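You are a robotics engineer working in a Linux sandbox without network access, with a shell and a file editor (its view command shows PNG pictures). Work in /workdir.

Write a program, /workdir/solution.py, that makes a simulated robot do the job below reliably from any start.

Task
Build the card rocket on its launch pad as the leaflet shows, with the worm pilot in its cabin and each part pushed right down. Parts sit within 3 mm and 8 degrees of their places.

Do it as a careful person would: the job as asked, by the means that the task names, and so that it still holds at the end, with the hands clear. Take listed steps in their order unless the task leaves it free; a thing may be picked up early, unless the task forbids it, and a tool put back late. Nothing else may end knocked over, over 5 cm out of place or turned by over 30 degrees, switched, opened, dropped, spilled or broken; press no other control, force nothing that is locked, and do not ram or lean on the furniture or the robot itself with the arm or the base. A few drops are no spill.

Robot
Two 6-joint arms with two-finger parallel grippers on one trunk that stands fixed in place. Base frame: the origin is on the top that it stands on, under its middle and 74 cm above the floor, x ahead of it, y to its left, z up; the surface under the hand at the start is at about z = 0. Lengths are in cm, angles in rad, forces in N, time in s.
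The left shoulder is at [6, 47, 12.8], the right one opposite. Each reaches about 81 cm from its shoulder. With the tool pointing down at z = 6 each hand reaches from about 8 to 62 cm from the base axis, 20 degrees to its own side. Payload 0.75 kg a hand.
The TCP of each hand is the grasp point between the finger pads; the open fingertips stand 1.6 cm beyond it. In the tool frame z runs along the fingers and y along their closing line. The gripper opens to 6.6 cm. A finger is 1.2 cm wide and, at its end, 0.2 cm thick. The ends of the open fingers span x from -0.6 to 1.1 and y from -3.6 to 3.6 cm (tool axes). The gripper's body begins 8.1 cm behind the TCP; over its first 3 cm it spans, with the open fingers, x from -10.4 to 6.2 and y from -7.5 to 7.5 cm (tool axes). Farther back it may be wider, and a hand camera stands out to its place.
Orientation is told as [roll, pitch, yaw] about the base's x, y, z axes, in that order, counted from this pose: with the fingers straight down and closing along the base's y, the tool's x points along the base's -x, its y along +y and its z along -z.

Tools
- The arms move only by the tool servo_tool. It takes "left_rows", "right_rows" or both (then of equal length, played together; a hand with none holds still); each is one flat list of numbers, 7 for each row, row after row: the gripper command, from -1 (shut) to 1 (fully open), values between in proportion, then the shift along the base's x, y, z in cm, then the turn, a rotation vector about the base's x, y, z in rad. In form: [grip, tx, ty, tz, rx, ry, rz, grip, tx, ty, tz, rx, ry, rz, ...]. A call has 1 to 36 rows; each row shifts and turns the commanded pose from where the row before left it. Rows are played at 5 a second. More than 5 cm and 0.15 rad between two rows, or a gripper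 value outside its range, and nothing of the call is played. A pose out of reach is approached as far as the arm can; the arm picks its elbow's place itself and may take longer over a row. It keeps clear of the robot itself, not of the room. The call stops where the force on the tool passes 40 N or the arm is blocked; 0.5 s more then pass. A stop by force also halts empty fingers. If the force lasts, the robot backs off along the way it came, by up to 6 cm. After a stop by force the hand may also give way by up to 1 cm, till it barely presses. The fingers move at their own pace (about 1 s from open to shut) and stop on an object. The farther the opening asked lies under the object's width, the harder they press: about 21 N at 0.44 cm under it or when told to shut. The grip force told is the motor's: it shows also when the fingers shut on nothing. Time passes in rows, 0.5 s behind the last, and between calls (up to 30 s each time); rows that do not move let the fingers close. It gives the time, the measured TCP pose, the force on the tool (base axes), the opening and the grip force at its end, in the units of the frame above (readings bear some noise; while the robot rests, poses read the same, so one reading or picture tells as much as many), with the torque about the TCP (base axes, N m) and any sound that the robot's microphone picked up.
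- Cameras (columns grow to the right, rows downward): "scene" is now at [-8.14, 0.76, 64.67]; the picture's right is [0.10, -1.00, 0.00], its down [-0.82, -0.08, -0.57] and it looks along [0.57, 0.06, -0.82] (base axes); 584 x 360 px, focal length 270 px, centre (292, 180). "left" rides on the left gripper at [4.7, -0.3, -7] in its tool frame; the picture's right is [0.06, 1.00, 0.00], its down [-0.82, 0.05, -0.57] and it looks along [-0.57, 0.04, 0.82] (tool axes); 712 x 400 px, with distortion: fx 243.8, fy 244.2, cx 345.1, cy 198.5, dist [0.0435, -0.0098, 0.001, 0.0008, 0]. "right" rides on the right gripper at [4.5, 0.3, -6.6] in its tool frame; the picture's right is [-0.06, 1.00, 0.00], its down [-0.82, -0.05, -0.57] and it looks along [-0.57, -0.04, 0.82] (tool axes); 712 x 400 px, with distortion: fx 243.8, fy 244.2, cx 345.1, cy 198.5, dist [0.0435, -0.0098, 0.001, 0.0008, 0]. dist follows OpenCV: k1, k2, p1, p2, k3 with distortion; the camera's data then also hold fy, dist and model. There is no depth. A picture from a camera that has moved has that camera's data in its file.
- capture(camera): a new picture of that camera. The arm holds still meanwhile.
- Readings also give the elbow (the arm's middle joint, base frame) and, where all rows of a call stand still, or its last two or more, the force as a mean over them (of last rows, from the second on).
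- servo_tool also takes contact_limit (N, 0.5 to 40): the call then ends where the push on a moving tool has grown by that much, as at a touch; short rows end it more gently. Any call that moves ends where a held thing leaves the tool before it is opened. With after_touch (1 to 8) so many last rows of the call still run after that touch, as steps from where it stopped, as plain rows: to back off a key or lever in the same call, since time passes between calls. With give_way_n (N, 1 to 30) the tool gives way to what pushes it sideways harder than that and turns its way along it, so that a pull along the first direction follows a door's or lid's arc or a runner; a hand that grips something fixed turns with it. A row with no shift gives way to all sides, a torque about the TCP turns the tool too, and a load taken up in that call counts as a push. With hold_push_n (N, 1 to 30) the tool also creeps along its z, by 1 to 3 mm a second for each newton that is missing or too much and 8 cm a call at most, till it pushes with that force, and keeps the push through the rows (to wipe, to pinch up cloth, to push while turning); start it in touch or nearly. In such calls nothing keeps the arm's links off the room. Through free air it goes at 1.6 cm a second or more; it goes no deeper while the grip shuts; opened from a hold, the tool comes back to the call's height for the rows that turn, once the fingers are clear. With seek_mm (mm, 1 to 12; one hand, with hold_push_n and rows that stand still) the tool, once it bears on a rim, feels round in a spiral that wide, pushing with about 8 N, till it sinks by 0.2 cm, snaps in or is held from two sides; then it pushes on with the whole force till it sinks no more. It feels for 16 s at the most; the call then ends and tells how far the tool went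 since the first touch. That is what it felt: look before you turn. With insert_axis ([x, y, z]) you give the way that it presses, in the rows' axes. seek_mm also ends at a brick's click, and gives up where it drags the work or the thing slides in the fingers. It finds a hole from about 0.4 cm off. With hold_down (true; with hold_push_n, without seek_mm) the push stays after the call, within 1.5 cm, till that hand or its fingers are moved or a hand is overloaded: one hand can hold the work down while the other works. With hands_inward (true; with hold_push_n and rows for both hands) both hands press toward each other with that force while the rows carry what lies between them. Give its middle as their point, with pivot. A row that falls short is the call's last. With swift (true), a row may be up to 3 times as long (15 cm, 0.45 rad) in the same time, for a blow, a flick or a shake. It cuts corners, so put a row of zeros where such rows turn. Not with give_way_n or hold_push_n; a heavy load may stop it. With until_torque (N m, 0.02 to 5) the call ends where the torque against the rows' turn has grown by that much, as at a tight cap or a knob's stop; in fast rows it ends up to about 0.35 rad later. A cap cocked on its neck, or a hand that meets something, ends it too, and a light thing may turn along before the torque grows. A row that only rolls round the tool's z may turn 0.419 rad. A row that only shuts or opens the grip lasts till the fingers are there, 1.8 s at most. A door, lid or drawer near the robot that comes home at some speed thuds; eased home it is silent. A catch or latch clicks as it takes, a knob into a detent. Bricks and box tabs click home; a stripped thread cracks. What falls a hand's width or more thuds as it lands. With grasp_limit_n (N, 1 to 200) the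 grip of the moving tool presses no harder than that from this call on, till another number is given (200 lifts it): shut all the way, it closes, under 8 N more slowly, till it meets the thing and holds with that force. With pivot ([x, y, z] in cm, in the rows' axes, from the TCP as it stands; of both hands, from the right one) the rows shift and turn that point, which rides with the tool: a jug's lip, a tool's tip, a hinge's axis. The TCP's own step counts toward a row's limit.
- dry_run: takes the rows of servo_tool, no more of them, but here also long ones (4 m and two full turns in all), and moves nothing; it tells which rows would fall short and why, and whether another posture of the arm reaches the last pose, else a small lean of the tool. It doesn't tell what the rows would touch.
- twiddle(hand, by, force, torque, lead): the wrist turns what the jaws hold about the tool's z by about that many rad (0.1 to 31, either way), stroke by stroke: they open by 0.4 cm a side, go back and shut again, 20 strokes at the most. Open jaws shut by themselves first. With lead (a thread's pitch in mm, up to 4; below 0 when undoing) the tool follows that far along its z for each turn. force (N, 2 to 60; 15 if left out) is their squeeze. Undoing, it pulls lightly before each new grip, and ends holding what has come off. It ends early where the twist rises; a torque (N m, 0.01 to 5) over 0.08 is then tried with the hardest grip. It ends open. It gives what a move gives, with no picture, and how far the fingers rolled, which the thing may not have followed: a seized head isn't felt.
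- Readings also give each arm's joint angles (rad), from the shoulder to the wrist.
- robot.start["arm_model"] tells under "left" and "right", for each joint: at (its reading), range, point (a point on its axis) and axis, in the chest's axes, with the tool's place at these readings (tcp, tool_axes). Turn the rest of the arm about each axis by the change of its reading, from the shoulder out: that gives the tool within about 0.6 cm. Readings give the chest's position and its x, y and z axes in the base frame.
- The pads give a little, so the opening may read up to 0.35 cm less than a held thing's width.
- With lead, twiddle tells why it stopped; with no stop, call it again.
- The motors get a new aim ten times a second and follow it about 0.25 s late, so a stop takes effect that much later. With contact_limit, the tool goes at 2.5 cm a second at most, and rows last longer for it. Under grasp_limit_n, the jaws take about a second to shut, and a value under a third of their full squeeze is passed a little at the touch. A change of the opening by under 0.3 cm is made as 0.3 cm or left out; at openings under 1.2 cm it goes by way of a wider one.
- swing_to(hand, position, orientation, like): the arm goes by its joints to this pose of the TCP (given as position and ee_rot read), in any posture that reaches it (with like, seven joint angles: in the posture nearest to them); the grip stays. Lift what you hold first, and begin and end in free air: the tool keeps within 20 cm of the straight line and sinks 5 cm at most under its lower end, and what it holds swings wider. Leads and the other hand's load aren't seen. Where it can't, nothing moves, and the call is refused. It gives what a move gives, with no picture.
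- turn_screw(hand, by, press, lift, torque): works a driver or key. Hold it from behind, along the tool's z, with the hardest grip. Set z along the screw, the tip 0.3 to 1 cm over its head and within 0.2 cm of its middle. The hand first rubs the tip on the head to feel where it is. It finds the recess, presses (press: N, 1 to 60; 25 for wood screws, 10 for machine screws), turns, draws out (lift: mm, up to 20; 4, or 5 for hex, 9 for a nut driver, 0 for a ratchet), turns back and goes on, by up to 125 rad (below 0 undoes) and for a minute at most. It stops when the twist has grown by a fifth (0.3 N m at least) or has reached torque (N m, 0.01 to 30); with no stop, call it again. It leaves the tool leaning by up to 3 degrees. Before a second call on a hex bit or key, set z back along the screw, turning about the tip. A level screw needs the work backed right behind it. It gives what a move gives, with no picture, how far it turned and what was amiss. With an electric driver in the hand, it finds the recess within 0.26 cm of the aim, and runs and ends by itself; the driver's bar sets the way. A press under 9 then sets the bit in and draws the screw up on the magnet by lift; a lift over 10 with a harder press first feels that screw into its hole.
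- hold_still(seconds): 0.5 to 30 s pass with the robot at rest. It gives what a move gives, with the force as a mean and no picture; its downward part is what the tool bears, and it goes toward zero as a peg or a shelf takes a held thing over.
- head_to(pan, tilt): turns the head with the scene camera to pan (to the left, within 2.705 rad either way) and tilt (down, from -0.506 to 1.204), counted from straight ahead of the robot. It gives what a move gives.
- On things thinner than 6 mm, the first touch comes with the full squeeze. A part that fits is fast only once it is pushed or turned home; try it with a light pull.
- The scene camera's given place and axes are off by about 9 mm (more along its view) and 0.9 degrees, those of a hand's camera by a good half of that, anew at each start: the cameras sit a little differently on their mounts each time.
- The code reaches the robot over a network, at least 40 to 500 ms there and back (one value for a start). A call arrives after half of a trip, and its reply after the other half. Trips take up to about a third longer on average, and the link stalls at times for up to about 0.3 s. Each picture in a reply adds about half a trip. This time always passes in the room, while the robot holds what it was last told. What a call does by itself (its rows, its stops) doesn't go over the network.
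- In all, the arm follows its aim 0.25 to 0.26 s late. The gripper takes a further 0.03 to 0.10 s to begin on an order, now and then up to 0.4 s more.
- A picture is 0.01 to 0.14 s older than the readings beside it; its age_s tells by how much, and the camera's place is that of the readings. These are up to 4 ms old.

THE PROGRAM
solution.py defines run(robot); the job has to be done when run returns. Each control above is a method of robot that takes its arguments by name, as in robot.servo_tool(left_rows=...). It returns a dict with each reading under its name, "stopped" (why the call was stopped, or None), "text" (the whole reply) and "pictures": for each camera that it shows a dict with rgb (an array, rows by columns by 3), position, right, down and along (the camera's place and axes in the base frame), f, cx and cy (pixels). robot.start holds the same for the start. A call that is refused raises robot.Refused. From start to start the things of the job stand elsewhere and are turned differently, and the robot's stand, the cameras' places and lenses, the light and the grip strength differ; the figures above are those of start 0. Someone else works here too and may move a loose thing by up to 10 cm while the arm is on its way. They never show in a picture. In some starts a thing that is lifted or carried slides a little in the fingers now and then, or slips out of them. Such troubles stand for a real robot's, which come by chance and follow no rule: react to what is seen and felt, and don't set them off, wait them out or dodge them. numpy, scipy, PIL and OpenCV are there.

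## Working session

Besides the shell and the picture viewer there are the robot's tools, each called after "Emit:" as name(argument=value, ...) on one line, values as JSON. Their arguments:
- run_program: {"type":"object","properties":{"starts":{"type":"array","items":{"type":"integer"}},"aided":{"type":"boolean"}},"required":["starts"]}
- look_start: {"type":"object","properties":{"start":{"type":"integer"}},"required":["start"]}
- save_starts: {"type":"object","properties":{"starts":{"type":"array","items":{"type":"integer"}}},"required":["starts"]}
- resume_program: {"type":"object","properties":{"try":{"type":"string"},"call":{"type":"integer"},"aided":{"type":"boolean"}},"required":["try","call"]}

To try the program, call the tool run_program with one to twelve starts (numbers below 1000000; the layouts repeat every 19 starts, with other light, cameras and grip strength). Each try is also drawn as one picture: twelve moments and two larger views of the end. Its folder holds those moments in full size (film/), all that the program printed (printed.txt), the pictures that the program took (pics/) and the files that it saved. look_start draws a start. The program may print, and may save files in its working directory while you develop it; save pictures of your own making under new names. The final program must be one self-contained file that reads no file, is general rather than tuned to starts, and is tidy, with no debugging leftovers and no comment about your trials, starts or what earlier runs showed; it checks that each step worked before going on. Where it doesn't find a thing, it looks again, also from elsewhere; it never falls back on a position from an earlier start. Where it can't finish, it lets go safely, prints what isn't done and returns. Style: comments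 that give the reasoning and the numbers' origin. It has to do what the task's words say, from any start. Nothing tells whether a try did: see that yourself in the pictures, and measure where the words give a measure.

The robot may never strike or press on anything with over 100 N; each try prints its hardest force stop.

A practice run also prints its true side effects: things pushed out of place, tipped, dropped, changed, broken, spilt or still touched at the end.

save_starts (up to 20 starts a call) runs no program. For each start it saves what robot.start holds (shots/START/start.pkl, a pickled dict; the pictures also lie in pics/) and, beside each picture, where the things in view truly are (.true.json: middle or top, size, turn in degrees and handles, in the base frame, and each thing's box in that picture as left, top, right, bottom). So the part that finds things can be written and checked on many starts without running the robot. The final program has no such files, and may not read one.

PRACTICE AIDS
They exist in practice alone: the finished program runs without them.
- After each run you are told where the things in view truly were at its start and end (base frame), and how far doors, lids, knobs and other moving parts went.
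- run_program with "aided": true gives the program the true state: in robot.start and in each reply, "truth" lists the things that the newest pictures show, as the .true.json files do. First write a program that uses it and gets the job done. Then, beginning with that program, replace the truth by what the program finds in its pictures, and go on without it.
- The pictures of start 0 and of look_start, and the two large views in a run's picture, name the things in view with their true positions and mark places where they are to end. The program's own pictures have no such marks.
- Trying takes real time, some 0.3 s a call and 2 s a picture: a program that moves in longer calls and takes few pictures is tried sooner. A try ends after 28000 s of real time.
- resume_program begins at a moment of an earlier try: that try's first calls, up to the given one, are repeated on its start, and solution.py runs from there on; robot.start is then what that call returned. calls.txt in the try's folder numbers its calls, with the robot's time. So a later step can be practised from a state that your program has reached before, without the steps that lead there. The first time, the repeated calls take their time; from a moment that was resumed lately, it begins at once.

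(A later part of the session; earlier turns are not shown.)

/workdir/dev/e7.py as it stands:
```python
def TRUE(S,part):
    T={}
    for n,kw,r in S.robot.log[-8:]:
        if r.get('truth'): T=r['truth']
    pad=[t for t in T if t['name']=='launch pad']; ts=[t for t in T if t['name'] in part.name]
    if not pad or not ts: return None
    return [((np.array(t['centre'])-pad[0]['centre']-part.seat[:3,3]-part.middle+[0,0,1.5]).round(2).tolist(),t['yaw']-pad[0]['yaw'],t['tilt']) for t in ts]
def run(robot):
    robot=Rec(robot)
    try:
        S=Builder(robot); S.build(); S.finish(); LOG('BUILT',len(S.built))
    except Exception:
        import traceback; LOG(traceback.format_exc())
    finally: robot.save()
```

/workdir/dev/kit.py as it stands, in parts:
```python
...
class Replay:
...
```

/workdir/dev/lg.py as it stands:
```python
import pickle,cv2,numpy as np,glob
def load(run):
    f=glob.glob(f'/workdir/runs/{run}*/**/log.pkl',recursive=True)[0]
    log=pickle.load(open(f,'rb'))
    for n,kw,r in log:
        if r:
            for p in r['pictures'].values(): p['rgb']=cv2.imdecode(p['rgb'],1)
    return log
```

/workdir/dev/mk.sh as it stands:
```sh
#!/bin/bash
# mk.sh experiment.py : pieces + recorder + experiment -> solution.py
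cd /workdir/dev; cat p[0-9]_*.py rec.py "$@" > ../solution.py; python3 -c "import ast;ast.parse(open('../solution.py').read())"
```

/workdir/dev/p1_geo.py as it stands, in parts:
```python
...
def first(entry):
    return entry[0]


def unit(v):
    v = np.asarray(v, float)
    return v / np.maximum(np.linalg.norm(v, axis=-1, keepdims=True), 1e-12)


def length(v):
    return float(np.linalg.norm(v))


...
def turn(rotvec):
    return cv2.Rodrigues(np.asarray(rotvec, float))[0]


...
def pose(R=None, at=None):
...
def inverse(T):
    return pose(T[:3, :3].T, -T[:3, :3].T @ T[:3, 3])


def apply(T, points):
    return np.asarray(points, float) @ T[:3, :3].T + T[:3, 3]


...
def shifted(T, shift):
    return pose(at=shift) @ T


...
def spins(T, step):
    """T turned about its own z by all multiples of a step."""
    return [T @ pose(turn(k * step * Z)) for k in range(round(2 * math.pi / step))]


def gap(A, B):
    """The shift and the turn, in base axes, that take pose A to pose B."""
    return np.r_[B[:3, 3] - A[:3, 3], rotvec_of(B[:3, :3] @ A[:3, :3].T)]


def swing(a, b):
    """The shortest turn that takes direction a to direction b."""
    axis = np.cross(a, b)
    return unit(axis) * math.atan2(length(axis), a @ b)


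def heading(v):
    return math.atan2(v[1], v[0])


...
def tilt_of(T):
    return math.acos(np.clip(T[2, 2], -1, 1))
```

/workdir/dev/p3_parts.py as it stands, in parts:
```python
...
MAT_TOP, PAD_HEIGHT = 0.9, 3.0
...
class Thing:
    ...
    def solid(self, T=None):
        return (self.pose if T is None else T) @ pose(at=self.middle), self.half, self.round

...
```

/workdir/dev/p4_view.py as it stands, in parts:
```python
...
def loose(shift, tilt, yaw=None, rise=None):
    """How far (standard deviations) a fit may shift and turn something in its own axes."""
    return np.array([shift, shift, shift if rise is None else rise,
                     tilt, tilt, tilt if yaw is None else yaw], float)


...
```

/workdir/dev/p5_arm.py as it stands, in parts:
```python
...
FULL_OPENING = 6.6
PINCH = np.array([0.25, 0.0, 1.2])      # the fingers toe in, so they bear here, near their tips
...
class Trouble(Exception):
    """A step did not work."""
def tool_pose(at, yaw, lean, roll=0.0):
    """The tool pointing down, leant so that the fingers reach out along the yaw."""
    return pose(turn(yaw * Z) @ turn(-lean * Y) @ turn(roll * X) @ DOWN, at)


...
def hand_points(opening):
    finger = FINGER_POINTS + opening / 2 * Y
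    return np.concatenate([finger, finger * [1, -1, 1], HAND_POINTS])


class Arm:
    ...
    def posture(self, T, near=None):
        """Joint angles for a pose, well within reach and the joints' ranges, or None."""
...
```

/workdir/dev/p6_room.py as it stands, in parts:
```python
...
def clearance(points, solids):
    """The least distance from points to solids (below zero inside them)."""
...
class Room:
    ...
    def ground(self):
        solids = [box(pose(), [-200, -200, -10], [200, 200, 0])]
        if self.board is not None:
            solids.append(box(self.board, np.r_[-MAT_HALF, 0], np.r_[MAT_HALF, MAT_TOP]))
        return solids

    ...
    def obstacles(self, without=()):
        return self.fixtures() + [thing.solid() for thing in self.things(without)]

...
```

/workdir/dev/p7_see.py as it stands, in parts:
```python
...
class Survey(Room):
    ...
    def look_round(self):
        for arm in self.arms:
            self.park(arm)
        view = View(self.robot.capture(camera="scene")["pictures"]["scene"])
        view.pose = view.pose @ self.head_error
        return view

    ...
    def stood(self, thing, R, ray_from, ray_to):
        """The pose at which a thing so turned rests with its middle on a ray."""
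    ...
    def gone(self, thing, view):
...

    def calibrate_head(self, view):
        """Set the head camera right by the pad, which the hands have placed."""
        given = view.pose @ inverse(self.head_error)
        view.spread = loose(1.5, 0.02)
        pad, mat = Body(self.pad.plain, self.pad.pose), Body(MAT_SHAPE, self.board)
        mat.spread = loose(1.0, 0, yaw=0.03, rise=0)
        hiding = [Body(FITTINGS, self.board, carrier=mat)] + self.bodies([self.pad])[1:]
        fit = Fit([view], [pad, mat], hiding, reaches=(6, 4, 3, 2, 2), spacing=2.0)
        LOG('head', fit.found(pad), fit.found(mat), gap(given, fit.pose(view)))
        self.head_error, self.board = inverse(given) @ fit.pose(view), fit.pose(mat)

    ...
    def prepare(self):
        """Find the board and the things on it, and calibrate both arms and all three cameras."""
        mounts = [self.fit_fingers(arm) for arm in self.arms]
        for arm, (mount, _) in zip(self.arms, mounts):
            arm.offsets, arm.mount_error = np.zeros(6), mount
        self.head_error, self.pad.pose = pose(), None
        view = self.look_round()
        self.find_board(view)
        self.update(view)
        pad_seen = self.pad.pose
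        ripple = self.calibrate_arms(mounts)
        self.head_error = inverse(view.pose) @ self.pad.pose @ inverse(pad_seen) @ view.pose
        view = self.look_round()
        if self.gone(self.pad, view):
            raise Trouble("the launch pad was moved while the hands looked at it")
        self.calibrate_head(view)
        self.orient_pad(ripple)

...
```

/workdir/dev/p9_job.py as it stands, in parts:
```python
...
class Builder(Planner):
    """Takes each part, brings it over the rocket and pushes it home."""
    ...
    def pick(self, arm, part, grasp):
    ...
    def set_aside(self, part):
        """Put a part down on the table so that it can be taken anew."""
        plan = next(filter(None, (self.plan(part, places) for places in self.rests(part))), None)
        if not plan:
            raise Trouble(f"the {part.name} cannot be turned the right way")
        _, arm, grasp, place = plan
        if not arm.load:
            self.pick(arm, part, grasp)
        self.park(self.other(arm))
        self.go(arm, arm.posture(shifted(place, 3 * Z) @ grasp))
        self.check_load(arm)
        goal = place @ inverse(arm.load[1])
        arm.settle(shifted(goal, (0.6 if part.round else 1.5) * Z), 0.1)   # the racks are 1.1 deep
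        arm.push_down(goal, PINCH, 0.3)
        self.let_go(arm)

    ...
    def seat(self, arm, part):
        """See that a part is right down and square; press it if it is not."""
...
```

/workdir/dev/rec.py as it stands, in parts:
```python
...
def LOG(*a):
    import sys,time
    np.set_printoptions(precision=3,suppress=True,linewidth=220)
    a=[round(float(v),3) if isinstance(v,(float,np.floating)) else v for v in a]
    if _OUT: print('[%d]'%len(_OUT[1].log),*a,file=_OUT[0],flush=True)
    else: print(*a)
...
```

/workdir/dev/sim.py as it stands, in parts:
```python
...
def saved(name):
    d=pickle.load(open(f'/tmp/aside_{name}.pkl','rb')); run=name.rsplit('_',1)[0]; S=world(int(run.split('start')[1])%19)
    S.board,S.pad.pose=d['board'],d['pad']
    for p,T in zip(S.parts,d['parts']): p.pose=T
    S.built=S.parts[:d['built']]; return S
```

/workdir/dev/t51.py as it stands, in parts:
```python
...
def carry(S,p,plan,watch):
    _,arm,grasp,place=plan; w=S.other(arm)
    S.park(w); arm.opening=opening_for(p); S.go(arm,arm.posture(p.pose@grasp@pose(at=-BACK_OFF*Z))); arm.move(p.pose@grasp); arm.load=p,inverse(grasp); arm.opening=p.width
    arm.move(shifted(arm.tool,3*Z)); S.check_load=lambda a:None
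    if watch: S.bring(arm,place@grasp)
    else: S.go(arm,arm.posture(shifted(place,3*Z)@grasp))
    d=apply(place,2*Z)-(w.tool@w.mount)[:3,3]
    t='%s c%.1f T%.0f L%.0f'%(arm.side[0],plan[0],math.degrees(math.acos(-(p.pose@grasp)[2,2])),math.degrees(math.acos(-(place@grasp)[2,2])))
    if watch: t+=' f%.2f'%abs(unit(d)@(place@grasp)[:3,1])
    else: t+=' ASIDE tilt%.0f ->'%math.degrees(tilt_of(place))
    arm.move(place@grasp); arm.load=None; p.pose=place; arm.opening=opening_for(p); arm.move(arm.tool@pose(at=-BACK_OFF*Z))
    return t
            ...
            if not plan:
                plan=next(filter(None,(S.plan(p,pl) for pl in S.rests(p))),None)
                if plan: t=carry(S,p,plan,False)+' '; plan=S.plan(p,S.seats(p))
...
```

```bash
cd /workdir/dev; cp p8_plan.py old/p8_before_vec.py; cat > p8_plan.py <<'EOF'
# ---------------------------------------------------------------- choosing grasps

BACK_OFF = 6.0          # along the fingers: their tips are then clear of the tallest part
MOST_EFFORT = 1.8       # at both ends of a way together: two leans of about 50 degrees


def opening_for(part):
    return min(part.width + 2.2, FULL_OPENING)


def effort(arm, T):
    """How awkward poses are; the best points down, a little outward, on a bent arm."""
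    x, y, z, at = np.moveaxis(T[..., :3, :], -1, 0)
    stretch = np.linalg.norm(at + T[..., :3, :3] @ arm.wrist - arm.shoulder, axis=-1)
    out = unit((at - arm.shoulder) * [1, 1, 0])
    cost = (((z - unit(0.2 * out - Z)) ** 2).sum(-1) + 0.06 * (1 + (x * out).sum(-1)) ** 2
            + 2 * y[..., 2] ** 2 + np.maximum(stretch - 54, 0) ** 2 / 100)
    possible = (z[..., 2] < -0.5) & (np.abs(y[..., 2]) < 0.4) & (16 < stretch) & (stretch < 58.5)
    return np.where(possible, cost, np.inf)


class Planner(Survey):
    """Chooses the arm and the grasp with which a part goes from where it is to a place."""

    def grasps(self, part, start):
        """Poses of the tool in a part's frame: across it, and pitched about the closing line."""
        if part.round:
            # One of them closes level, however the part is tilted.
            yaws, offsets = heading(start[2, :3]) + np.arange(24) * math.pi / 12, [0]
        else:
            # The second card is held beside its middle, for the fingers to pass the first.
            yaws, offsets = [0, math.pi], [-2.0, 2.0] if self.built else [0]
        pitched = [tool_pose([0, 0, 0], 0, pitch) @ pose(at=-PINCH)
                   for pitch in np.arange(-31, 32) * 0.1]
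        return np.concatenate([pose(turn(yaw * Z), offset * X + part.pinch * Z) @ pitched
                               for yaw in yaws for offset in offsets])

    def seats(self, part):
        """The poses in which a part is right down in its place."""
        return spins(self.pad.pose @ part.seat, part.period or math.pi / 6)

    def on_rocket(self, place):
        return length((place - self.pad.pose)[:2, 3]) < 3

    def rise(self, part, place):
        """How far a part must be lifted from a place to be clear of all that is there."""
        if not self.on_rocket(place):
            return 3.0
        tops = [built.seat[2, 3] + 2 * built.half[2] for built in self.built]
        return max([PAD_HEIGHT] + tops) - part.seat[2, 3] + 2.0

    def tightness(self, arm, part, place, grasp):
        """How little room the open hand has at a place, backed off from it and lifted from it."""
        T, points, joints, room = place @ grasp, hand_points(opening_for(part)), None, np.inf
        rocket = self.built if self.on_rocket(place) else []
        other = self.other(arm)
        solids = self.obstacles([part] + rocket) + other.solids(other.parked)
        for U in (T, T @ pose(at=-BACK_OFF * Z), shifted(T, self.rise(part, place) * Z)):
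            joints = arm.posture(U, joints)
            if joints is None:
                return np.inf
            # Brushing the table does no harm, and the hand sees its height well.
            room = min(room, arm.room(joints, points, solids),
                       clearance(apply(U, points), self.ground()) + 0.5)
        # At the rocket the hand knows its place best, so it may come closer.
        points = apply(T, np.concatenate([points, hand_points(part.width)]))
        room = min(room, 3 * clearance(points, [built.solid() for built in rocket]))
        return max(2 - room, 0) ** 2 / 4 if room > 0.5 else np.inf

    def options(self, arm, part, places, start):
        """The effort, grasp and index of the place for each way that an arm may manage."""
        if start is None:
            grasps, costs = inverse(arm.load[1])[None], np.zeros(1)
        else:
            grasps = self.grasps(part, start)
            costs = effort(arm, start @ grasps)
        usable = costs < np.inf
        if part.faced and self.on_rocket(places[0]):
            # Only with its face to the hand's camera can the pilot's turn be measured well.
            usable &= grasps[:, 0, 0] > (0.7 if start is None else 0.85)
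        grasps = grasps[usable]
        costs = costs[usable, None] + effort(arm, np.array(places) @ grasps[:, None])
        for grasp, row in zip(grasps, costs):
            # A way that has been tried in vain gives way to others.
            worn = start is not None and sum(
                used is arm and length(gap(T, start @ grasp)[3:]) < 0.3 for used, T in part.tried)
            for k in np.flatnonzero(row < MOST_EFFORT):
                yield row[k] + 0.2 * worn, grasp, k

    def plan(self, part, places, start=None, onward=None):
        """The cost, arm, grasp and place of the best way to one of some places, or None.

        `onward` tells for each place what it costs to go on from there.
        """
        holder = self.holder(part) if start is None else None
        start = part.pose if start is None and not holder else start
        onward = onward or [0] * len(places)
        options = [(cost + onward[k], arm, grasp, places[k])
                   for arm in ([holder] if holder else self.arms)
                   for cost, grasp, k in self.options(arm, part, places, start)]
        best, at_start = (np.inf,), {}
        for cost, arm, grasp, place in sorted(options, key=first):
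            if cost >= best[0]:
                break
            if id(grasp) not in at_start:
                at_start[id(grasp)] = 0 if holder else self.tightness(arm, part, start, grasp)
            cost += at_start[id(grasp)]
            if cost < best[0]:
                cost += self.tightness(arm, part, place, grasp)
                best = min(best, (cost, arm, grasp, place), key=first)
        return best if best[1:] else None

    def rests(self, part, now, tilt):
        """Poses with a tilt, in all directions, at the free spots on the mat and before it."""
        spots = apply(self.board, [(x, y, 0) for x in (-33, -21, -15, -9, -3)
                                   for y in range(-18, 19, 6)])
        solids = self.obstacles([part])
        # The diameter that is level now stays so, as the fingers close along it.
        R = turn(-tilt * Y) @ turn(-heading(now[2, :3]) * Z)
        return [self.stood(part, T[:3, :3] @ R, spot + Z, spot) for spot in spots
                if clearance([spot + 2 * Z], solids) > length(part.half) + 1.5
                for T in spins(pose(), math.pi / 6)]

    def detour(self, part):
        """The best plan to put a part aside so that it can be taken anew, or None."""
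        if not part.round:
            return self.plan(part, spins(part.rack, math.pi))
        holder = self.holder(part)
        now = holder.tool @ holder.load[1] if holder else part.pose
        # Two leans of the hand make up a right angle. The lying cone is then still 18 degrees
        # from upright, and rights itself; it would topple at 38.
        standing = self.rests(part, now, (part.lying - math.pi / 2) * (tilt_of(now) > 1))
        # What lies the wrong way round cannot be stood up in one go; it is first laid down anew.
        lying = self.rests(part, now, part.lying)
        goals, onward = self.seats(part), None
        for places in filter(None, (standing, lying)):
            onward = [(self.plan(part, goals, T, onward) or [np.inf])[0] for T in places]
            plan, goals = self.plan(part, places, onward=onward), places
            if plan:
                return plan
        return self.plan(part, standing + lying) if holder and standing else None

EOF
python3 - <<'EOF'
import re
s=open('/workdir/dev/p9_job.py').read()
s=s.replace("""        plan = next(filter(None, (self.plan(part, places) for places in self.rests(part))), None)
""","""        plan = self.detour(part)
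""")
s=s.replace("""        _, arm, grasp, place = plan
        if not arm.load:
            self.pick(arm, part, grasp)
        self.park""","""        _, arm, grasp, place = plan
        LOG('aside', part.name, arm.side, plan[0], 'put', (place @ grasp)[:3, 2], (place @ grasp)[:3, 0], 'at', place[:3, 3], place[:3, 2])
        if not arm.load:
            self.pick(arm, part, grasp)
        self.park""")
s=s.replace("""        _, arm, grasp, place = plan
        if not arm.load:
            self.pick(arm, part, grasp)
        self.insert""","""        _, arm, grasp, place = plan
        LOG('plan', part.name, arm.side, plan[0], 'put', (place @ grasp)[:3, 2], (place @ grasp)[:3, 0], 'at', place[:3, 3])
        if not arm.load:
            self.pick(arm, part, grasp)
        self.insert""")
open('/workdir/dev/p9_job.py','w').write(s)
EOF
cat > t67.py <<'EOF'
from sim import *
for name in sys.argv[1:]:
    S=saved(name); p=S.parts[len(S.built)]; print(name,p.name,p.pose[:3,3],p.pose[:3,2],'pad',S.pad.pose[:2,3],'board',S.board[:2,3])
    for k in range(4):
        t=time.time(); r=S.plan(p,S.seats(p)); direct=bool(r); r=r or S.detour(p)
        if not r: print('  none',time.time()-t); break
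        c,arm,g,place=r
        print('  ','direct' if direct else 'aside',arm.side,round(c,2),'take',(p.pose@g)[:3,2],'put',(place@g)[:3,2],'at',place[:3,3],place[:3,2],'%.1fs'%(time.time()-t))
        if direct: break
        p.pose=place
        if tilt_of(place)<.5: p.pose=S.stood(p,turn(swing(place[:3,2],Z))@place[:3,:3],p.centre+Z,p.centre)
EOF
python3 t67.py 025_start1006_367 025_start1005_458 025_start1009_325 025_start1002_378
```

```text
Still running in the background as job /tmp/bash_jobs.1000/628ee3ba7291 (pid 19554).
```

```bash
cat /tmp/bash_jobs.1000/628ee3ba7291/stdout /tmp/bash_jobs.1000/628ee3ba7291/stderr; ls /tmp/bash_jobs.1000/628ee3ba7291/; ps aux | grep t67 | head
```

```text
pid
stderr
stdout
waiter
agent    19702  0.0  0.0   4320  2632 ?        S    18:16   0:00 grep t67
```

```bash
kill -- -$(cat /tmp/bash_jobs.1000/628ee3ba7291/pid); cd /workdir/dev; cat > t68.py <<'EOF'
from sim import *
S=saved(sys.argv[1]); p=S.parts[len(S.built)]
n=[0]; T0=S.tightness
def tt(*a): n[0]+=1; return T0(*a)
S.tightness=tt
st=S.rests(p,p.pose,(p.lying-math.pi/2)*(tilt_of(p.pose)>1)); print(len(st),S.pad.pose[:2,3])
for T in st[::12]:
    n[0]=0; t=time.time(); r=S.plan(p,S.seats(p),T); print(T[:3,3],r and round(r[0],2),n[0],'%.2f'%(time.time()-t),flush=True)
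n[0]=0; t=time.time(); r=S.plan(p,st); print('there',r and round(r[0],2),n[0],'%.2f'%(time.time()-t),flush=True)
EOF
timeout 100 python3 t68.py 025_start1006_367
```

```text
132 [33.712 -2.656]
[  9.041 -20.469   0.575] 0.56 534 2.86
[  9.101 -14.469   0.575] 0.55 554 2.97
[ 9.161 -8.469  0.575] 0.85 621 4.10
[9.341 9.53  0.575] None 1238 7.49
[ 9.401 15.53   0.575] None 1278 7.58
[ 27.04  -20.649   1.475] 0.59 739 3.97
[27.4   15.35   1.475] None 1539 8.78
[ 33.04  -20.709   1.475] 0.61 793 4.05
[33.4   15.29   1.475] None 1322 7.00
[ 39.04  -20.769   1.475] 0.61 793 3.99
[39.4   15.23   1.475] None 1105 5.78
there 1.28 53 0.32
```

```bash
cd /workdir/dev; python3 - <<'EOF'
s=open('p8_plan.py').read()
a=s.index("    def plan(self"); b=s.index("    def rests(self")
s=s[:a]+'''    def plan(self, part, places, start=None, onward=None, known=None):
        """The cost, arm, grasp and place of the best way to one of some places, or None.

        `onward` tells what it costs to go on from each place; `known` keeps the tightness of the
        tool's poses from one plan to the next.
        """
        holder = self.holder(part) if start is None else None
        start = part.pose if start is None and not holder else start
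        onward, known = onward or [0] * len(places), {} if known is None else known
        options = [(cost + onward[k], arm, grasp, places[k])
                   for arm in ([holder] if holder else self.arms)
                   for cost, grasp, k in self.options(arm, part, places, start)]
        best = (np.inf,)
        for cost, arm, grasp, place in sorted(options, key=first):
            if cost >= best[0]:
                break
            ends = {(arm, np.rint(50 * end @ grasp).astype(int).tobytes()): end
                    for end in ([place] if holder else [start, place])}
            for key in sorted(ends, key=lambda key: key not in known):
                if key not in known and cost < best[0]:
                    known[key] = self.tightness(arm, part, ends[key], grasp)
                cost += known.get(key, 0)
            best = min(best, (cost, arm, grasp, place), key=first)
        return best if best[1:] else None

'''+s[b:]
s=s.replace("""        goals, onward = self.seats(part), None
""","""        goals, onward, known = self.seats(part), None, {}
""").replace("self.plan(part, goals, T, onward) or","self.plan(part, goals, T, onward, known) or").replace("self.plan(part, places, onward=onward), places","self.plan(part, places, None, onward, known), places")
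s=s.replace("R = turn(-tilt * Y) @","R = turn(-max(tilt, 1e-4) * Y) @")
open('p8_plan.py','w').write(s)
EOF
cat > t68.py <<'EOF'
from sim import *
S=saved(sys.argv[1]); p=S.parts[len(S.built)]
n=[0]; T0=S.tightness
def tt(*a): n[0]+=1; return T0(*a)
S.tightness=tt; K={}
st=S.rests(p,p.pose,(p.lying-math.pi/2)*(tilt_of(p.pose)>1)); print(len(st),S.pad.pose[:2,3])
for T in st[::6]:
    n[0]=0; t=time.time(); r=S.plan(p,S.seats(p),T,None,K); print(T[:3,3],r and round(r[0],2),n[0],'%.2f'%(time.time()-t),flush=True)
n[0]=0; t=time.time(); r=S.plan(p,st); print('there',r and round(r[0],2),n[0],'%.2f'%(time.time()-t),flush=True)
EOF
timeout 100 python3 t68.py 025_start1006_367
```

```text
132 [33.712 -2.656]
[  9.041 -20.469   0.575] 0.56 151 0.84
[  7.002 -20.469   0.575] 0.55 4 0.04
[  9.101 -14.469   0.575] 0.55 32 0.23
[  7.062 -14.469   0.575] 0.55 20 0.15
[ 9.161 -8.469  0.575] 0.85 169 1.14
[ 7.122 -8.469  0.575] 0.57 22 0.16
[9.341 9.53  0.575] None 222 1.35
[7.302 9.53  0.575] 0.59 8 0.06
[ 9.401 15.53   0.575] None 13 0.11
[ 7.362 15.53   0.575] 1.01 3 0.03
[ 27.04  -20.649   1.475] 0.59 2 0.03
[ 25.001 -20.649   1.475] 0.55 2 0.03
[27.4   15.35   1.475] None 3 0.03
[25.361 15.35   1.475] None 7 0.06
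[ 33.04  -20.709   1.475] 0.61 2 0.03
[ 31.001 -20.709   1.475] 0.55 2 0.02
[33.4   15.29   1.475] None 0 0.02
[31.36  15.29   1.475] None 0 0.02
[ 39.04  -20.769   1.475] 0.61 2 0.03
[ 37.    -20.769   1.475] 0.55 2 0.02
[39.4   15.23   1.475] None 0 0.02
[37.36  15.23   1.475] None 0 0.02
there 1.28 53 0.34
```

```bash
cd /workdir/dev; sed -i 's/for x in (-33, -21, -15, -9, -3)/for x in (-31, -21, -15, -9, -3)/' p8_plan.py; timeout 400 python3 -u t67.py 025_start1006_367 025_start1005_458 025_start1009_325 025_start1002_378
```

```text
025_start1006_367 nose cone [ 21.126 -29.269   3.082] [ 0.049 -0.949 -0.311] pad [33.712 -2.656] board [41.2   -2.799]
   aside right 1.83 take [-0.267  0.686 -0.677] put [ 0.231  0.679 -0.697] at [ 26.021 -21.668   1.475] [0.    0.309 0.951] 15.1s
   direct right 0.47 take [ 0.112  0.164 -0.98 ] put [ 0.12   0.158 -0.98 ] at [33.712 -2.656 18.2  ] [0. 0. 1.] 0.5s
025_start1005_458 nose cone [ 28.195 -22.963   0.871] [-0.036 -0.301  0.953] pad [32.887  9.432] board [40.78   0.333]
   aside right 0.56 take [ 0.036  0.301 -0.953] put [ 0.  0. -1.] at [10.162  8.052  0.   ] [-0. -0.  1.] 7.4s
   direct left 0.37 take [ 0.  0. -1.] put [ 0.  0. -1.] at [32.887  9.432 18.2  ] [0. 0. 1.] 1.1s
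025_start1009_325 worm pilot [ 32.274 -20.968   0.802] [0.014 0.012 1.   ] pad [38.738 -2.335] board [46.307 -2.411]
   aside right 0.27 take [ 0.081 -0.044 -0.996] put [-0.086  0.05  -0.995] at [ 15.285 -20.372   0.   ] [-0. -0.  1.] 3.6s
   direct right 0.09 take [ 0.269  0.123 -0.955] put [ 0.263  0.135 -0.955] at [38.738 -2.335 13.   ] [0. 0. 1.] 0.0s
025_start1002_378 nose cone [  7.334 -16.491   3.126] [-0.951  0.022 -0.31 ] pad [28.967  0.312] board [36.346  0.652]
   aside right 1.59 take [ 0.633 -0.015 -0.774] put [ 0.387  0.671 -0.633] at [ 33.645 -18.347   1.473] [0.155 0.268 0.951] 14.0s
   direct right 0.48 take [ 0.099  0.172 -0.98 ] put [ 0.079  0.182 -0.98 ] at [28.967  0.312 18.2  ] [0. 0. 1.] 0.5s
```

```bash
cd /workdir/dev; python3 - <<'EOF'
s=open('t51.py').read()
s=s.replace("plan=next(filter(None,(S.plan(p,pl) for pl in S.rests(p))),None)","plan=S.detour(p)")
s=s.replace("arm.load=None; p.pose=place; arm.opening","arm.load=None; p.pose=place if watch or tilt_of(place)>.5 else S.stood(p,turn(swing(place[:3,2],Z))@place[:3,:3],apply(place,p.middle)+Z,apply(place,p.middle)); arm.opening")
open('t51.py','w').write(s)
EOF
(timeout 500 python3 t51.py 0 1 2 3 4 5 6 7 8 9 > /tmp/a1.txt &  timeout 500 python3 t51.py 10 11 12 13 14 15 16 17 18 > /tmp/a2.txt; wait); cat /tmp/a1.txt /tmp/a2.txt
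```

```text
0 6s l c0.0 T11 L11 f0.65 | r c0.1 T6 L6 f0.82 | l c0.1 T21 L11 f0.72 | r c0.5 T11 L11 f0.66 | r c0.5 T17 L17 f0.72 | l c0.1 T23 L23 f0.86 | r c0.6 T17 L17 f0.66
1 6s l c0.0 T17 L17 f0.79 | r c0.0 T11 L11 f0.60 | l c0.0 T17 L17 f0.66 | r c0.5 T11 L11 f0.70 | r c0.2 T6 L6 f0.85 | l c0.2 T29 L29 f0.72 | r c0.4 T6 L6 f0.75
2 7s r c0.0 T11 L11 f0.67 | r c0.1 T11 L11 f0.92 | l c0.1 T17 L17 f0.70 | r c0.6 T6 L17 f0.86 | r c0.2 T0 L0 ASIDE tilt0 -> r c0.1 T17 L17 f0.63 | l c0.3 T34 L34 f0.83 | r c0.6 T17 L17 f0.70
3 7s r c0.0 T11 L11 f0.67 | r c0.1 T6 L6 f0.77 | l c0.9 T44 L46 f0.72 | r c0.5 T6 L6 f0.66 | r c0.2 T0 L0 f0.63 | r c0.1 T17 L17 f0.74 | r c0.3 T0 L0 f0.78
4 22s r c0.0 T11 L11 f0.70 | r c0.0 T6 L6 f0.75 | l c1.1 T8 L7 ASIDE tilt90 -> l c0.9 T44 L46 f0.61 | r c0.5 T11 L11 f0.64 | r c0.9 T0 L0 f0.75 | r c0.2 T29 L29 f0.76 | r c0.4 T6 L6 f0.83
5 6s l c0.1 T17 L17 f0.85 | r c0.0 T11 L11 f0.77 | l c0.0 T17 L17 f0.67 | r c0.5 T11 L11 f0.73 | r c0.3 T11 L11 f0.74 | l c0.2 T29 L29 f0.77 | r c0.6 T17 L17 f0.74
6 6s l c0.0 T11 L11 f0.68 | r c0.1 T6 L6 f0.69 | l c0.0 T17 L11 f0.74 | r c0.5 T11 L11 f0.72 | r c0.3 T0 L0 f0.72 | l c0.1 T23 L23 f0.82 | r c0.4 T11 L11 f0.72
7 6s r c0.0 T11 L11 f0.68 | r c0.1 T6 L6 f0.71 | l c0.1 T17 L17 f0.64 | r c0.5 T10 L11 f0.73 | r c0.2 T0 L0 f0.67 | r c0.1 T23 L23 f0.72 | r c0.3 T0 L0 f0.75
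8 45s l c0.0 T11 L11 f0.67 | r c0.1 T6 L6 f0.69 | l c0.0 T11 L11 f0.67 | r c0.5 T11 L11 f0.69 | r c1.6 T3 L4 ASIDE tilt90 -> NOPLAN | l c0.1 T28 L17 f0.75 | r c0.4 T11 L11 f0.72
9 12s r c0.0 T11 L11 f0.72 | r c0.1 T6 L6 f0.74 | l c0.1 T23 L23 f0.73 | r c0.5 T6 L6 f0.79 | r c1.3 T38 L52 ASIDE tilt0 -> r c0.0 T6 L6 f0.77 | l c0.3 T34 L34 f0.69 | r c0.4 T0 L0 f0.67
10 17s l c0.0 T11 L11 f0.68 | r c0.1 T6 L6 f0.69 | l c0.0 T11 L11 f0.74 | r c0.5 T11 L11 f0.72 | r c0.2 T0 L0 f0.65 | l c0.1 T23 L23 f0.75 | r c1.5 T37 L51 ASIDE tilt18 -> r c0.4 T11 L11 f0.72
11 5s l c0.0 T11 L11 f0.71 | r c0.1 T11 L11 f0.83 | l c0.1 T21 L11 f0.67 | r c0.5 T17 L17 f0.70 | r c0.5 T17 L17 f0.80 | l c0.1 T23 L23 f0.82 | r c0.6 T17 L17 f0.74
12 9s l c0.0 T11 L11 f0.70 | r c0.0 T11 L11 f0.72 | l c0.0 T11 L11 f0.73 | r c1.8 T42 L52 f0.83 | r c0.2 T6 L6 ASIDE tilt0 -> r c0.1 T11 L11 f0.78 | l c0.1 T23 L23 f0.81 | r c0.5 T17 L17 f0.72
13 59s r c0.0 T11 L11 f0.69 | r c0.1 T6 L6 f0.66 | l c0.1 T23 L23 f0.73 | r c0.5 T11 L11 f0.64 | r c1.6 T10 L7 ASIDE tilt90 -> NOPLAN | l c0.5 T35 L34 f0.68 | r c0.4 T0 L0 f0.64
14 23s l c0.0 T11 L11 f0.70 | r c0.1 T6 L6 f0.71 | l c0.0 T11 L11 f0.73 | r c0.5 T11 L11 f0.70 | r c0.3 T11 L11 f0.79 | l c0.0 T17 L17 f0.76 | r c1.6 T39 L51 ASIDE tilt18 -> r c0.5 T11 L11 f0.70
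15 6s r c0.0 T11 L11 f0.70 | r c0.0 T6 L6 f0.75 | l c0.1 T23 L23 f0.75 | r c0.5 T11 L11 f0.65 | r c0.3 T0 L0 f0.64 | l c0.4 T34 L34 f0.73 | r c0.4 T0 L0 f0.66
16 7s l c0.0 T17 L17 f0.71 | r c0.0 T11 L11 f0.46 | l c0.0 T17 L17 f0.52 | r c0.5 T6 L6 f0.67 | r c0.1 T6 L6 f0.84 | l c0.2 T29 L29 f0.83 | r c0.4 T0 L0 f0.72
17 12s l c0.0 T11 L11 f0.68 | r c0.0 T11 L11 f0.91 | l c0.0 T15 L6 f0.65 | r c0.5 T17 L17 f0.72 | r c0.5 T23 L23 f0.79 | l c0.0 T17 L17 f0.92 | r c0.6 T17 L0 ASIDE tilt0 -> l c0.5 T11 L11 f0.85
18 19s r c0.0 T11 L11 f0.71 | r c0.1 T11 L11 f0.70 | l c0.0 T17 L17 f0.69 | r c1.8 T33 L57 f0.92 | r c0.3 T11 L11 f0.72 | l c0.1 T23 L23 f0.78 | r c1.9 T48 L46 ASIDE tilt18 -> r c0.5 T11 L11 f0.65
```

```bash
cd /workdir; for d in runs/02[2-5]_*; do echo -n "$(basename $d): head "; grep -h "\] head" $d/out.txt 2>/dev/null | awk '{printf "%s ",$3}'; echo -n " there "; grep -h "there launch pad" $d/out.txt 2>/dev/null | awk '{printf "%.2f ",$5}'; echo; done | cut -c1-170; ls runs/025_start1013
```

```text
022_start40: head 0.98  there 0.99 0.99 0.99 0.98 0.98 0.99 0.99 0.99 0.99 
022_start42: head 0.966  there 0.80 0.99 0.98 0.96 0.97 0.97 0.96 0.98 0.95 
022_start46: head 0.992  there 1.00 1.00 0.97 1.00 0.96 0.98 0.97 0.97 0.96 0.97 
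022_start56: head 0.99  there 0.83 1.00 0.98 0.97 0.96 0.95 0.98 0.98 0.96 
023_start45: head 1.0  there 1.00 1.00 0.96 0.97 0.93 0.96 0.94 0.96 
023_start47: head 0.977  there 1.00 0.98 0.96 0.94 0.93 0.92 0.94 0.95 0.96 0.94 
023_start49: head 0.981  there 0.98 0.97 0.96 0.92 0.92 0.93 0.91 0.95 
023_start50: head 0.991  there 0.99 0.98 0.97 0.94 0.94 0.95 0.94 0.94 
023_start51: head 1.0  there 0.99 1.00 0.95 0.92 0.92 0.93 0.94 0.95 0.93 
023_start52: head 1.0  there 1.00 0.99 0.99 0.98 0.98 0.99 0.99 0.98 
023_start53: head 0.969  there 1.00 0.99 0.95 0.94 0.92 0.93 0.94 0.94 
023_start55: head 0.826  there 0.94 0.94 0.93 0.93 0.91 0.92 0.92 0.91 
024_start1000: head 0.956  there 0.98 0.97 0.96 0.96 0.90 0.92 0.92 0.93 0.94 
024_start1001: head 0.99  there 0.99 0.99 0.99 0.98 0.93 0.96 0.96 0.95 0.95 
024_start1002: head  there 
024_start1003: head 0.99  there 0.99 0.99 0.94 0.95 0.95 0.93 0.95 0.94 0.94 
024_start1004: head  there 
024_start1005: head  there 
024_start1006: head  there 
024_start1007: head 1.0  there 1.00 1.00 0.94 0.89 0.91 0.95 0.94 0.94 
024_start1008: head  there 
024_start1009: head  there 
024_start1010: head 0.991  there 0.88 1.00 1.00 0.97 0.96 0.99 0.98 0.97 
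024_start1011: head  there 
025_start1002: head 0.991  there 0.99 0.99 0.98 0.99 0.97 0.98 0.97 0.98 0.99 
025_start1004: head 0.675  there 0.73 0.81 0.81 0.83 0.82 0.79 0.80 0.79 
025_start1005: head 0.814  there 0.73 0.87 0.20 0.96 0.97 0.94 0.96 0.94 0.94 0.94 0.96 0.97 0.97 0.98 0.97 0.97 0.97 0.96 
025_start1006: head 0.966  there 0.94 0.98 0.94 0.92 0.94 0.93 0.94 0.93 0.95 0.95 0.95 0.95 0.92 0.94 0.93 
025_start1008: head 0.886  there 0.91 0.97 0.94 0.94 0.92 0.92 0.94 0.93 
025_start1009: head 0.962  there 0.95 0.98 0.97 0.95 0.97 0.99 0.99 0.98 0.94 0.99 
025_start1011: head 0.982  there 1.00 1.00 0.96 0.96 0.96 0.96 0.95 0.96 0.96 0.95 
025_start1012: head 0.979  there 0.99 1.00 0.99 0.98 0.96 0.96 0.98 0.96 0.98 
025_start1013: head 0.982  there 0.49 0.87 0.97 0.95 0.93 0.90 0.93 0.94 0.94 0.94 
025_start1014: head 0.974  there 1.00 0.98 0.98 0.97 0.98 0.98 0.97 0.98 
calls.txt
film
film.png
log.pkl
out.txt
pics
printed.txt
solution.py
```

```bash
cd /workdir/dev; python3 - <<'EOF'
s=open('p7_see.py').read()
s=s.replace('''        self.head_error = inverse(view.pose) @ self.pad.pose @ inverse(pad_seen) @ view.pose
        view = self.look_round()
        if self.gone(self.pad, view):
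            raise Trouble("the launch pad was moved while the hands looked at it")
        self.calibrate_head(view)
''','''        self.calibrate_head(view, self.pad.pose @ inverse(pad_seen))
        if self.gone(self.pad, self.look_round()):
            raise Trouble("the launch pad was moved while the hands looked at it")
''')
s=s.replace('''    def calibrate_head(self, view):
        """Set the head camera right by the pad, which the hands have placed."""
        given = view.pose @ inverse(self.head_error)
        view.spread = loose(1.5, 0.02)
''','''    def calibrate_head(self, view, change):
        """Set the head camera right by the pad, whose place the hands have changed."""
        given = view.pose
        view.pose, view.spread = change @ given, loose(1.5, 0.02, rise=3.0)
''').replace("hiding, reaches=(6, 4, 3, 2, 2), spacing=2.0)\n        LOG('head'","hiding, reaches=(6, 4, 4, 3, 3, 2, 2), spacing=2.0)\n        LOG('head'")
open('p7_see.py','w').write(s)
EOF
sed -n 40,70p kit.py; cat rp.py; grep -h "\] head" ../runs/025_start10{04,05,13,08}/out.txt
```

```text
class Replay:
    "plays a log back to the program: same calls in the same order"
    class Refused(Exception): pass
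    def __init__(s,log): s.log=[e for e in log if e[0]!='note']; s.start=log[0][2]; s.i=0
    def __getattr__(s,n):
        def g(**kw):
            s.i+=1
            if s.i>=len(s.log) or s.log[s.i][0]!=n: raise EOFError('log ends or differs at %d'%s.i)
            return s.log[s.i][2]
        return g
"rp.py RUN [calls...] : replay a log through the present pieces; draw the fits made at these calls"
from kit import *
import kit,traceback
exec(open('/workdir/dev/e7.py').read(),kit.__dict__)
import os; os.chdir('/tmp')
log=load(sys.argv[1]); kit.Rec.save=lambda s:None
calls=[int(c) for c in sys.argv[2:]]; R=Replay(log); ims=[]
K=float(os.environ.get('K',2.5))
def DEBUG(fit):
    if R.i+1 in calls:
        for v in dict.fromkeys(p[0] for p in fit.pairs):
            O=[o for o,p in zip(fit.outlines,fit.pairs) if p[0] is v]
            pts=O[-1].at
            box=None if not len(pts) else np.r_[np.maximum(pts.min(0)-45,0),np.minimum(pts.max(0)+45,v.size)].astype(int)
            ims.append(draw(v,O,k=K,box=box,text=str(R.i+1)))
        if R.i+1==max(calls): sheet(ims); raise SystemExit
kit.DEBUG=DEBUG
kit.run(R)
[35] head 0.675 0.913 [-1.06   0.582  2.393  0.002  0.012  0.   ]
[35] head 0.814 0.736 [-0.72   1.351  1.006 -0.002 -0.004 -0.018]
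[70] head 0.982 0.938 [ 0.405  1.944  1.637  0.003 -0.002  0.004]
[35] head 0.886 0.883 [-0.058 -0.651  1.117 -0.002  0.003 -0.003]
```

```bash
cd /workdir/dev; cat > t69.py <<'EOF'
from kit import *
import kit
for run in sys.argv[1:]:
    log=load(run); R=Replay(log); S=Builder(R); out=[]
    kit.LOG=lambda *a: out.append(a) if a[0] in('head',) or a[:2]==('  there','launch pad') else None
    try: S.prepare()
    except Exception as e: out.append(repr(e))
    print(run,*out,flush=True)
EOF
timeout 280 python3 t69.py 025_start1004 025_start1005 023_start55 > /tmp/a1.txt & timeout 280 python3 t69.py 025_start1013 025_start1008 022_start42 > /tmp/a2.txt; wait; cat /tmp/a1.txt /tmp/a2.txt
```

```text
025_start1004 ('head', np.float64(0.675), np.float64(0.9291338582677166), array([-1.059,  0.449,  2.441,  0.004,  0.012,  0.001])) ('  there', 'launch pad', np.float64(0.8151260504201681), array([-0.017, -0.02 ,  0.   ]))
025_start1005 ('head', np.float64(0.8085106382978723), np.float64(0.7312925170068028), array([-0.732,  1.417,  1.012, -0.003, -0.004, -0.018])) ('  there', 'launch pad', np.float64(0.8840579710144928), array([ 0.012, -0.001,  0.   ]))
023_start55 ('head', np.float64(0.8198198198198198), np.float64(0.940677966101695), array([ 0.055, -0.69 , -0.575, -0.006,  0.002, -0.01 ])) ('  there', 'launch pad', np.float64(0.9), array([ 0.002, -0.005,  0.   ]))
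025_start1013 ('head', np.float64(0.9636363636363636), np.float64(0.9607142857142857), array([ 1.138,  0.23 ,  1.931,  0.013, -0.008,  0.018])) ('  there', 'launch pad', np.float64(0.9727272727272728), array([ 0.002, -0.002,  0.   ]))
025_start1008 ('head', np.float64(0.8951612903225806), np.float64(0.8724137931034482), array([-0.016, -0.618,  1.157, -0.003,  0.004, -0.003])) ('  there', 'launch pad', np.float64(0.9596774193548387), array([0.002, 0.006, 0.   ]))
022_start42 ('head', np.float64(0.9794520547945206), np.float64(0.7664670658682635), array([-0.947,  1.021, -0.679,  0.002,  0.003, -0.007])) ('  there', 'launch pad', np.float64(0.9931972789115646), array([ 0.003, -0.004,  0.   ]))
```

```bash
cd /workdir/dev; ./mk.sh e7.py
```

```text
(no output)
```

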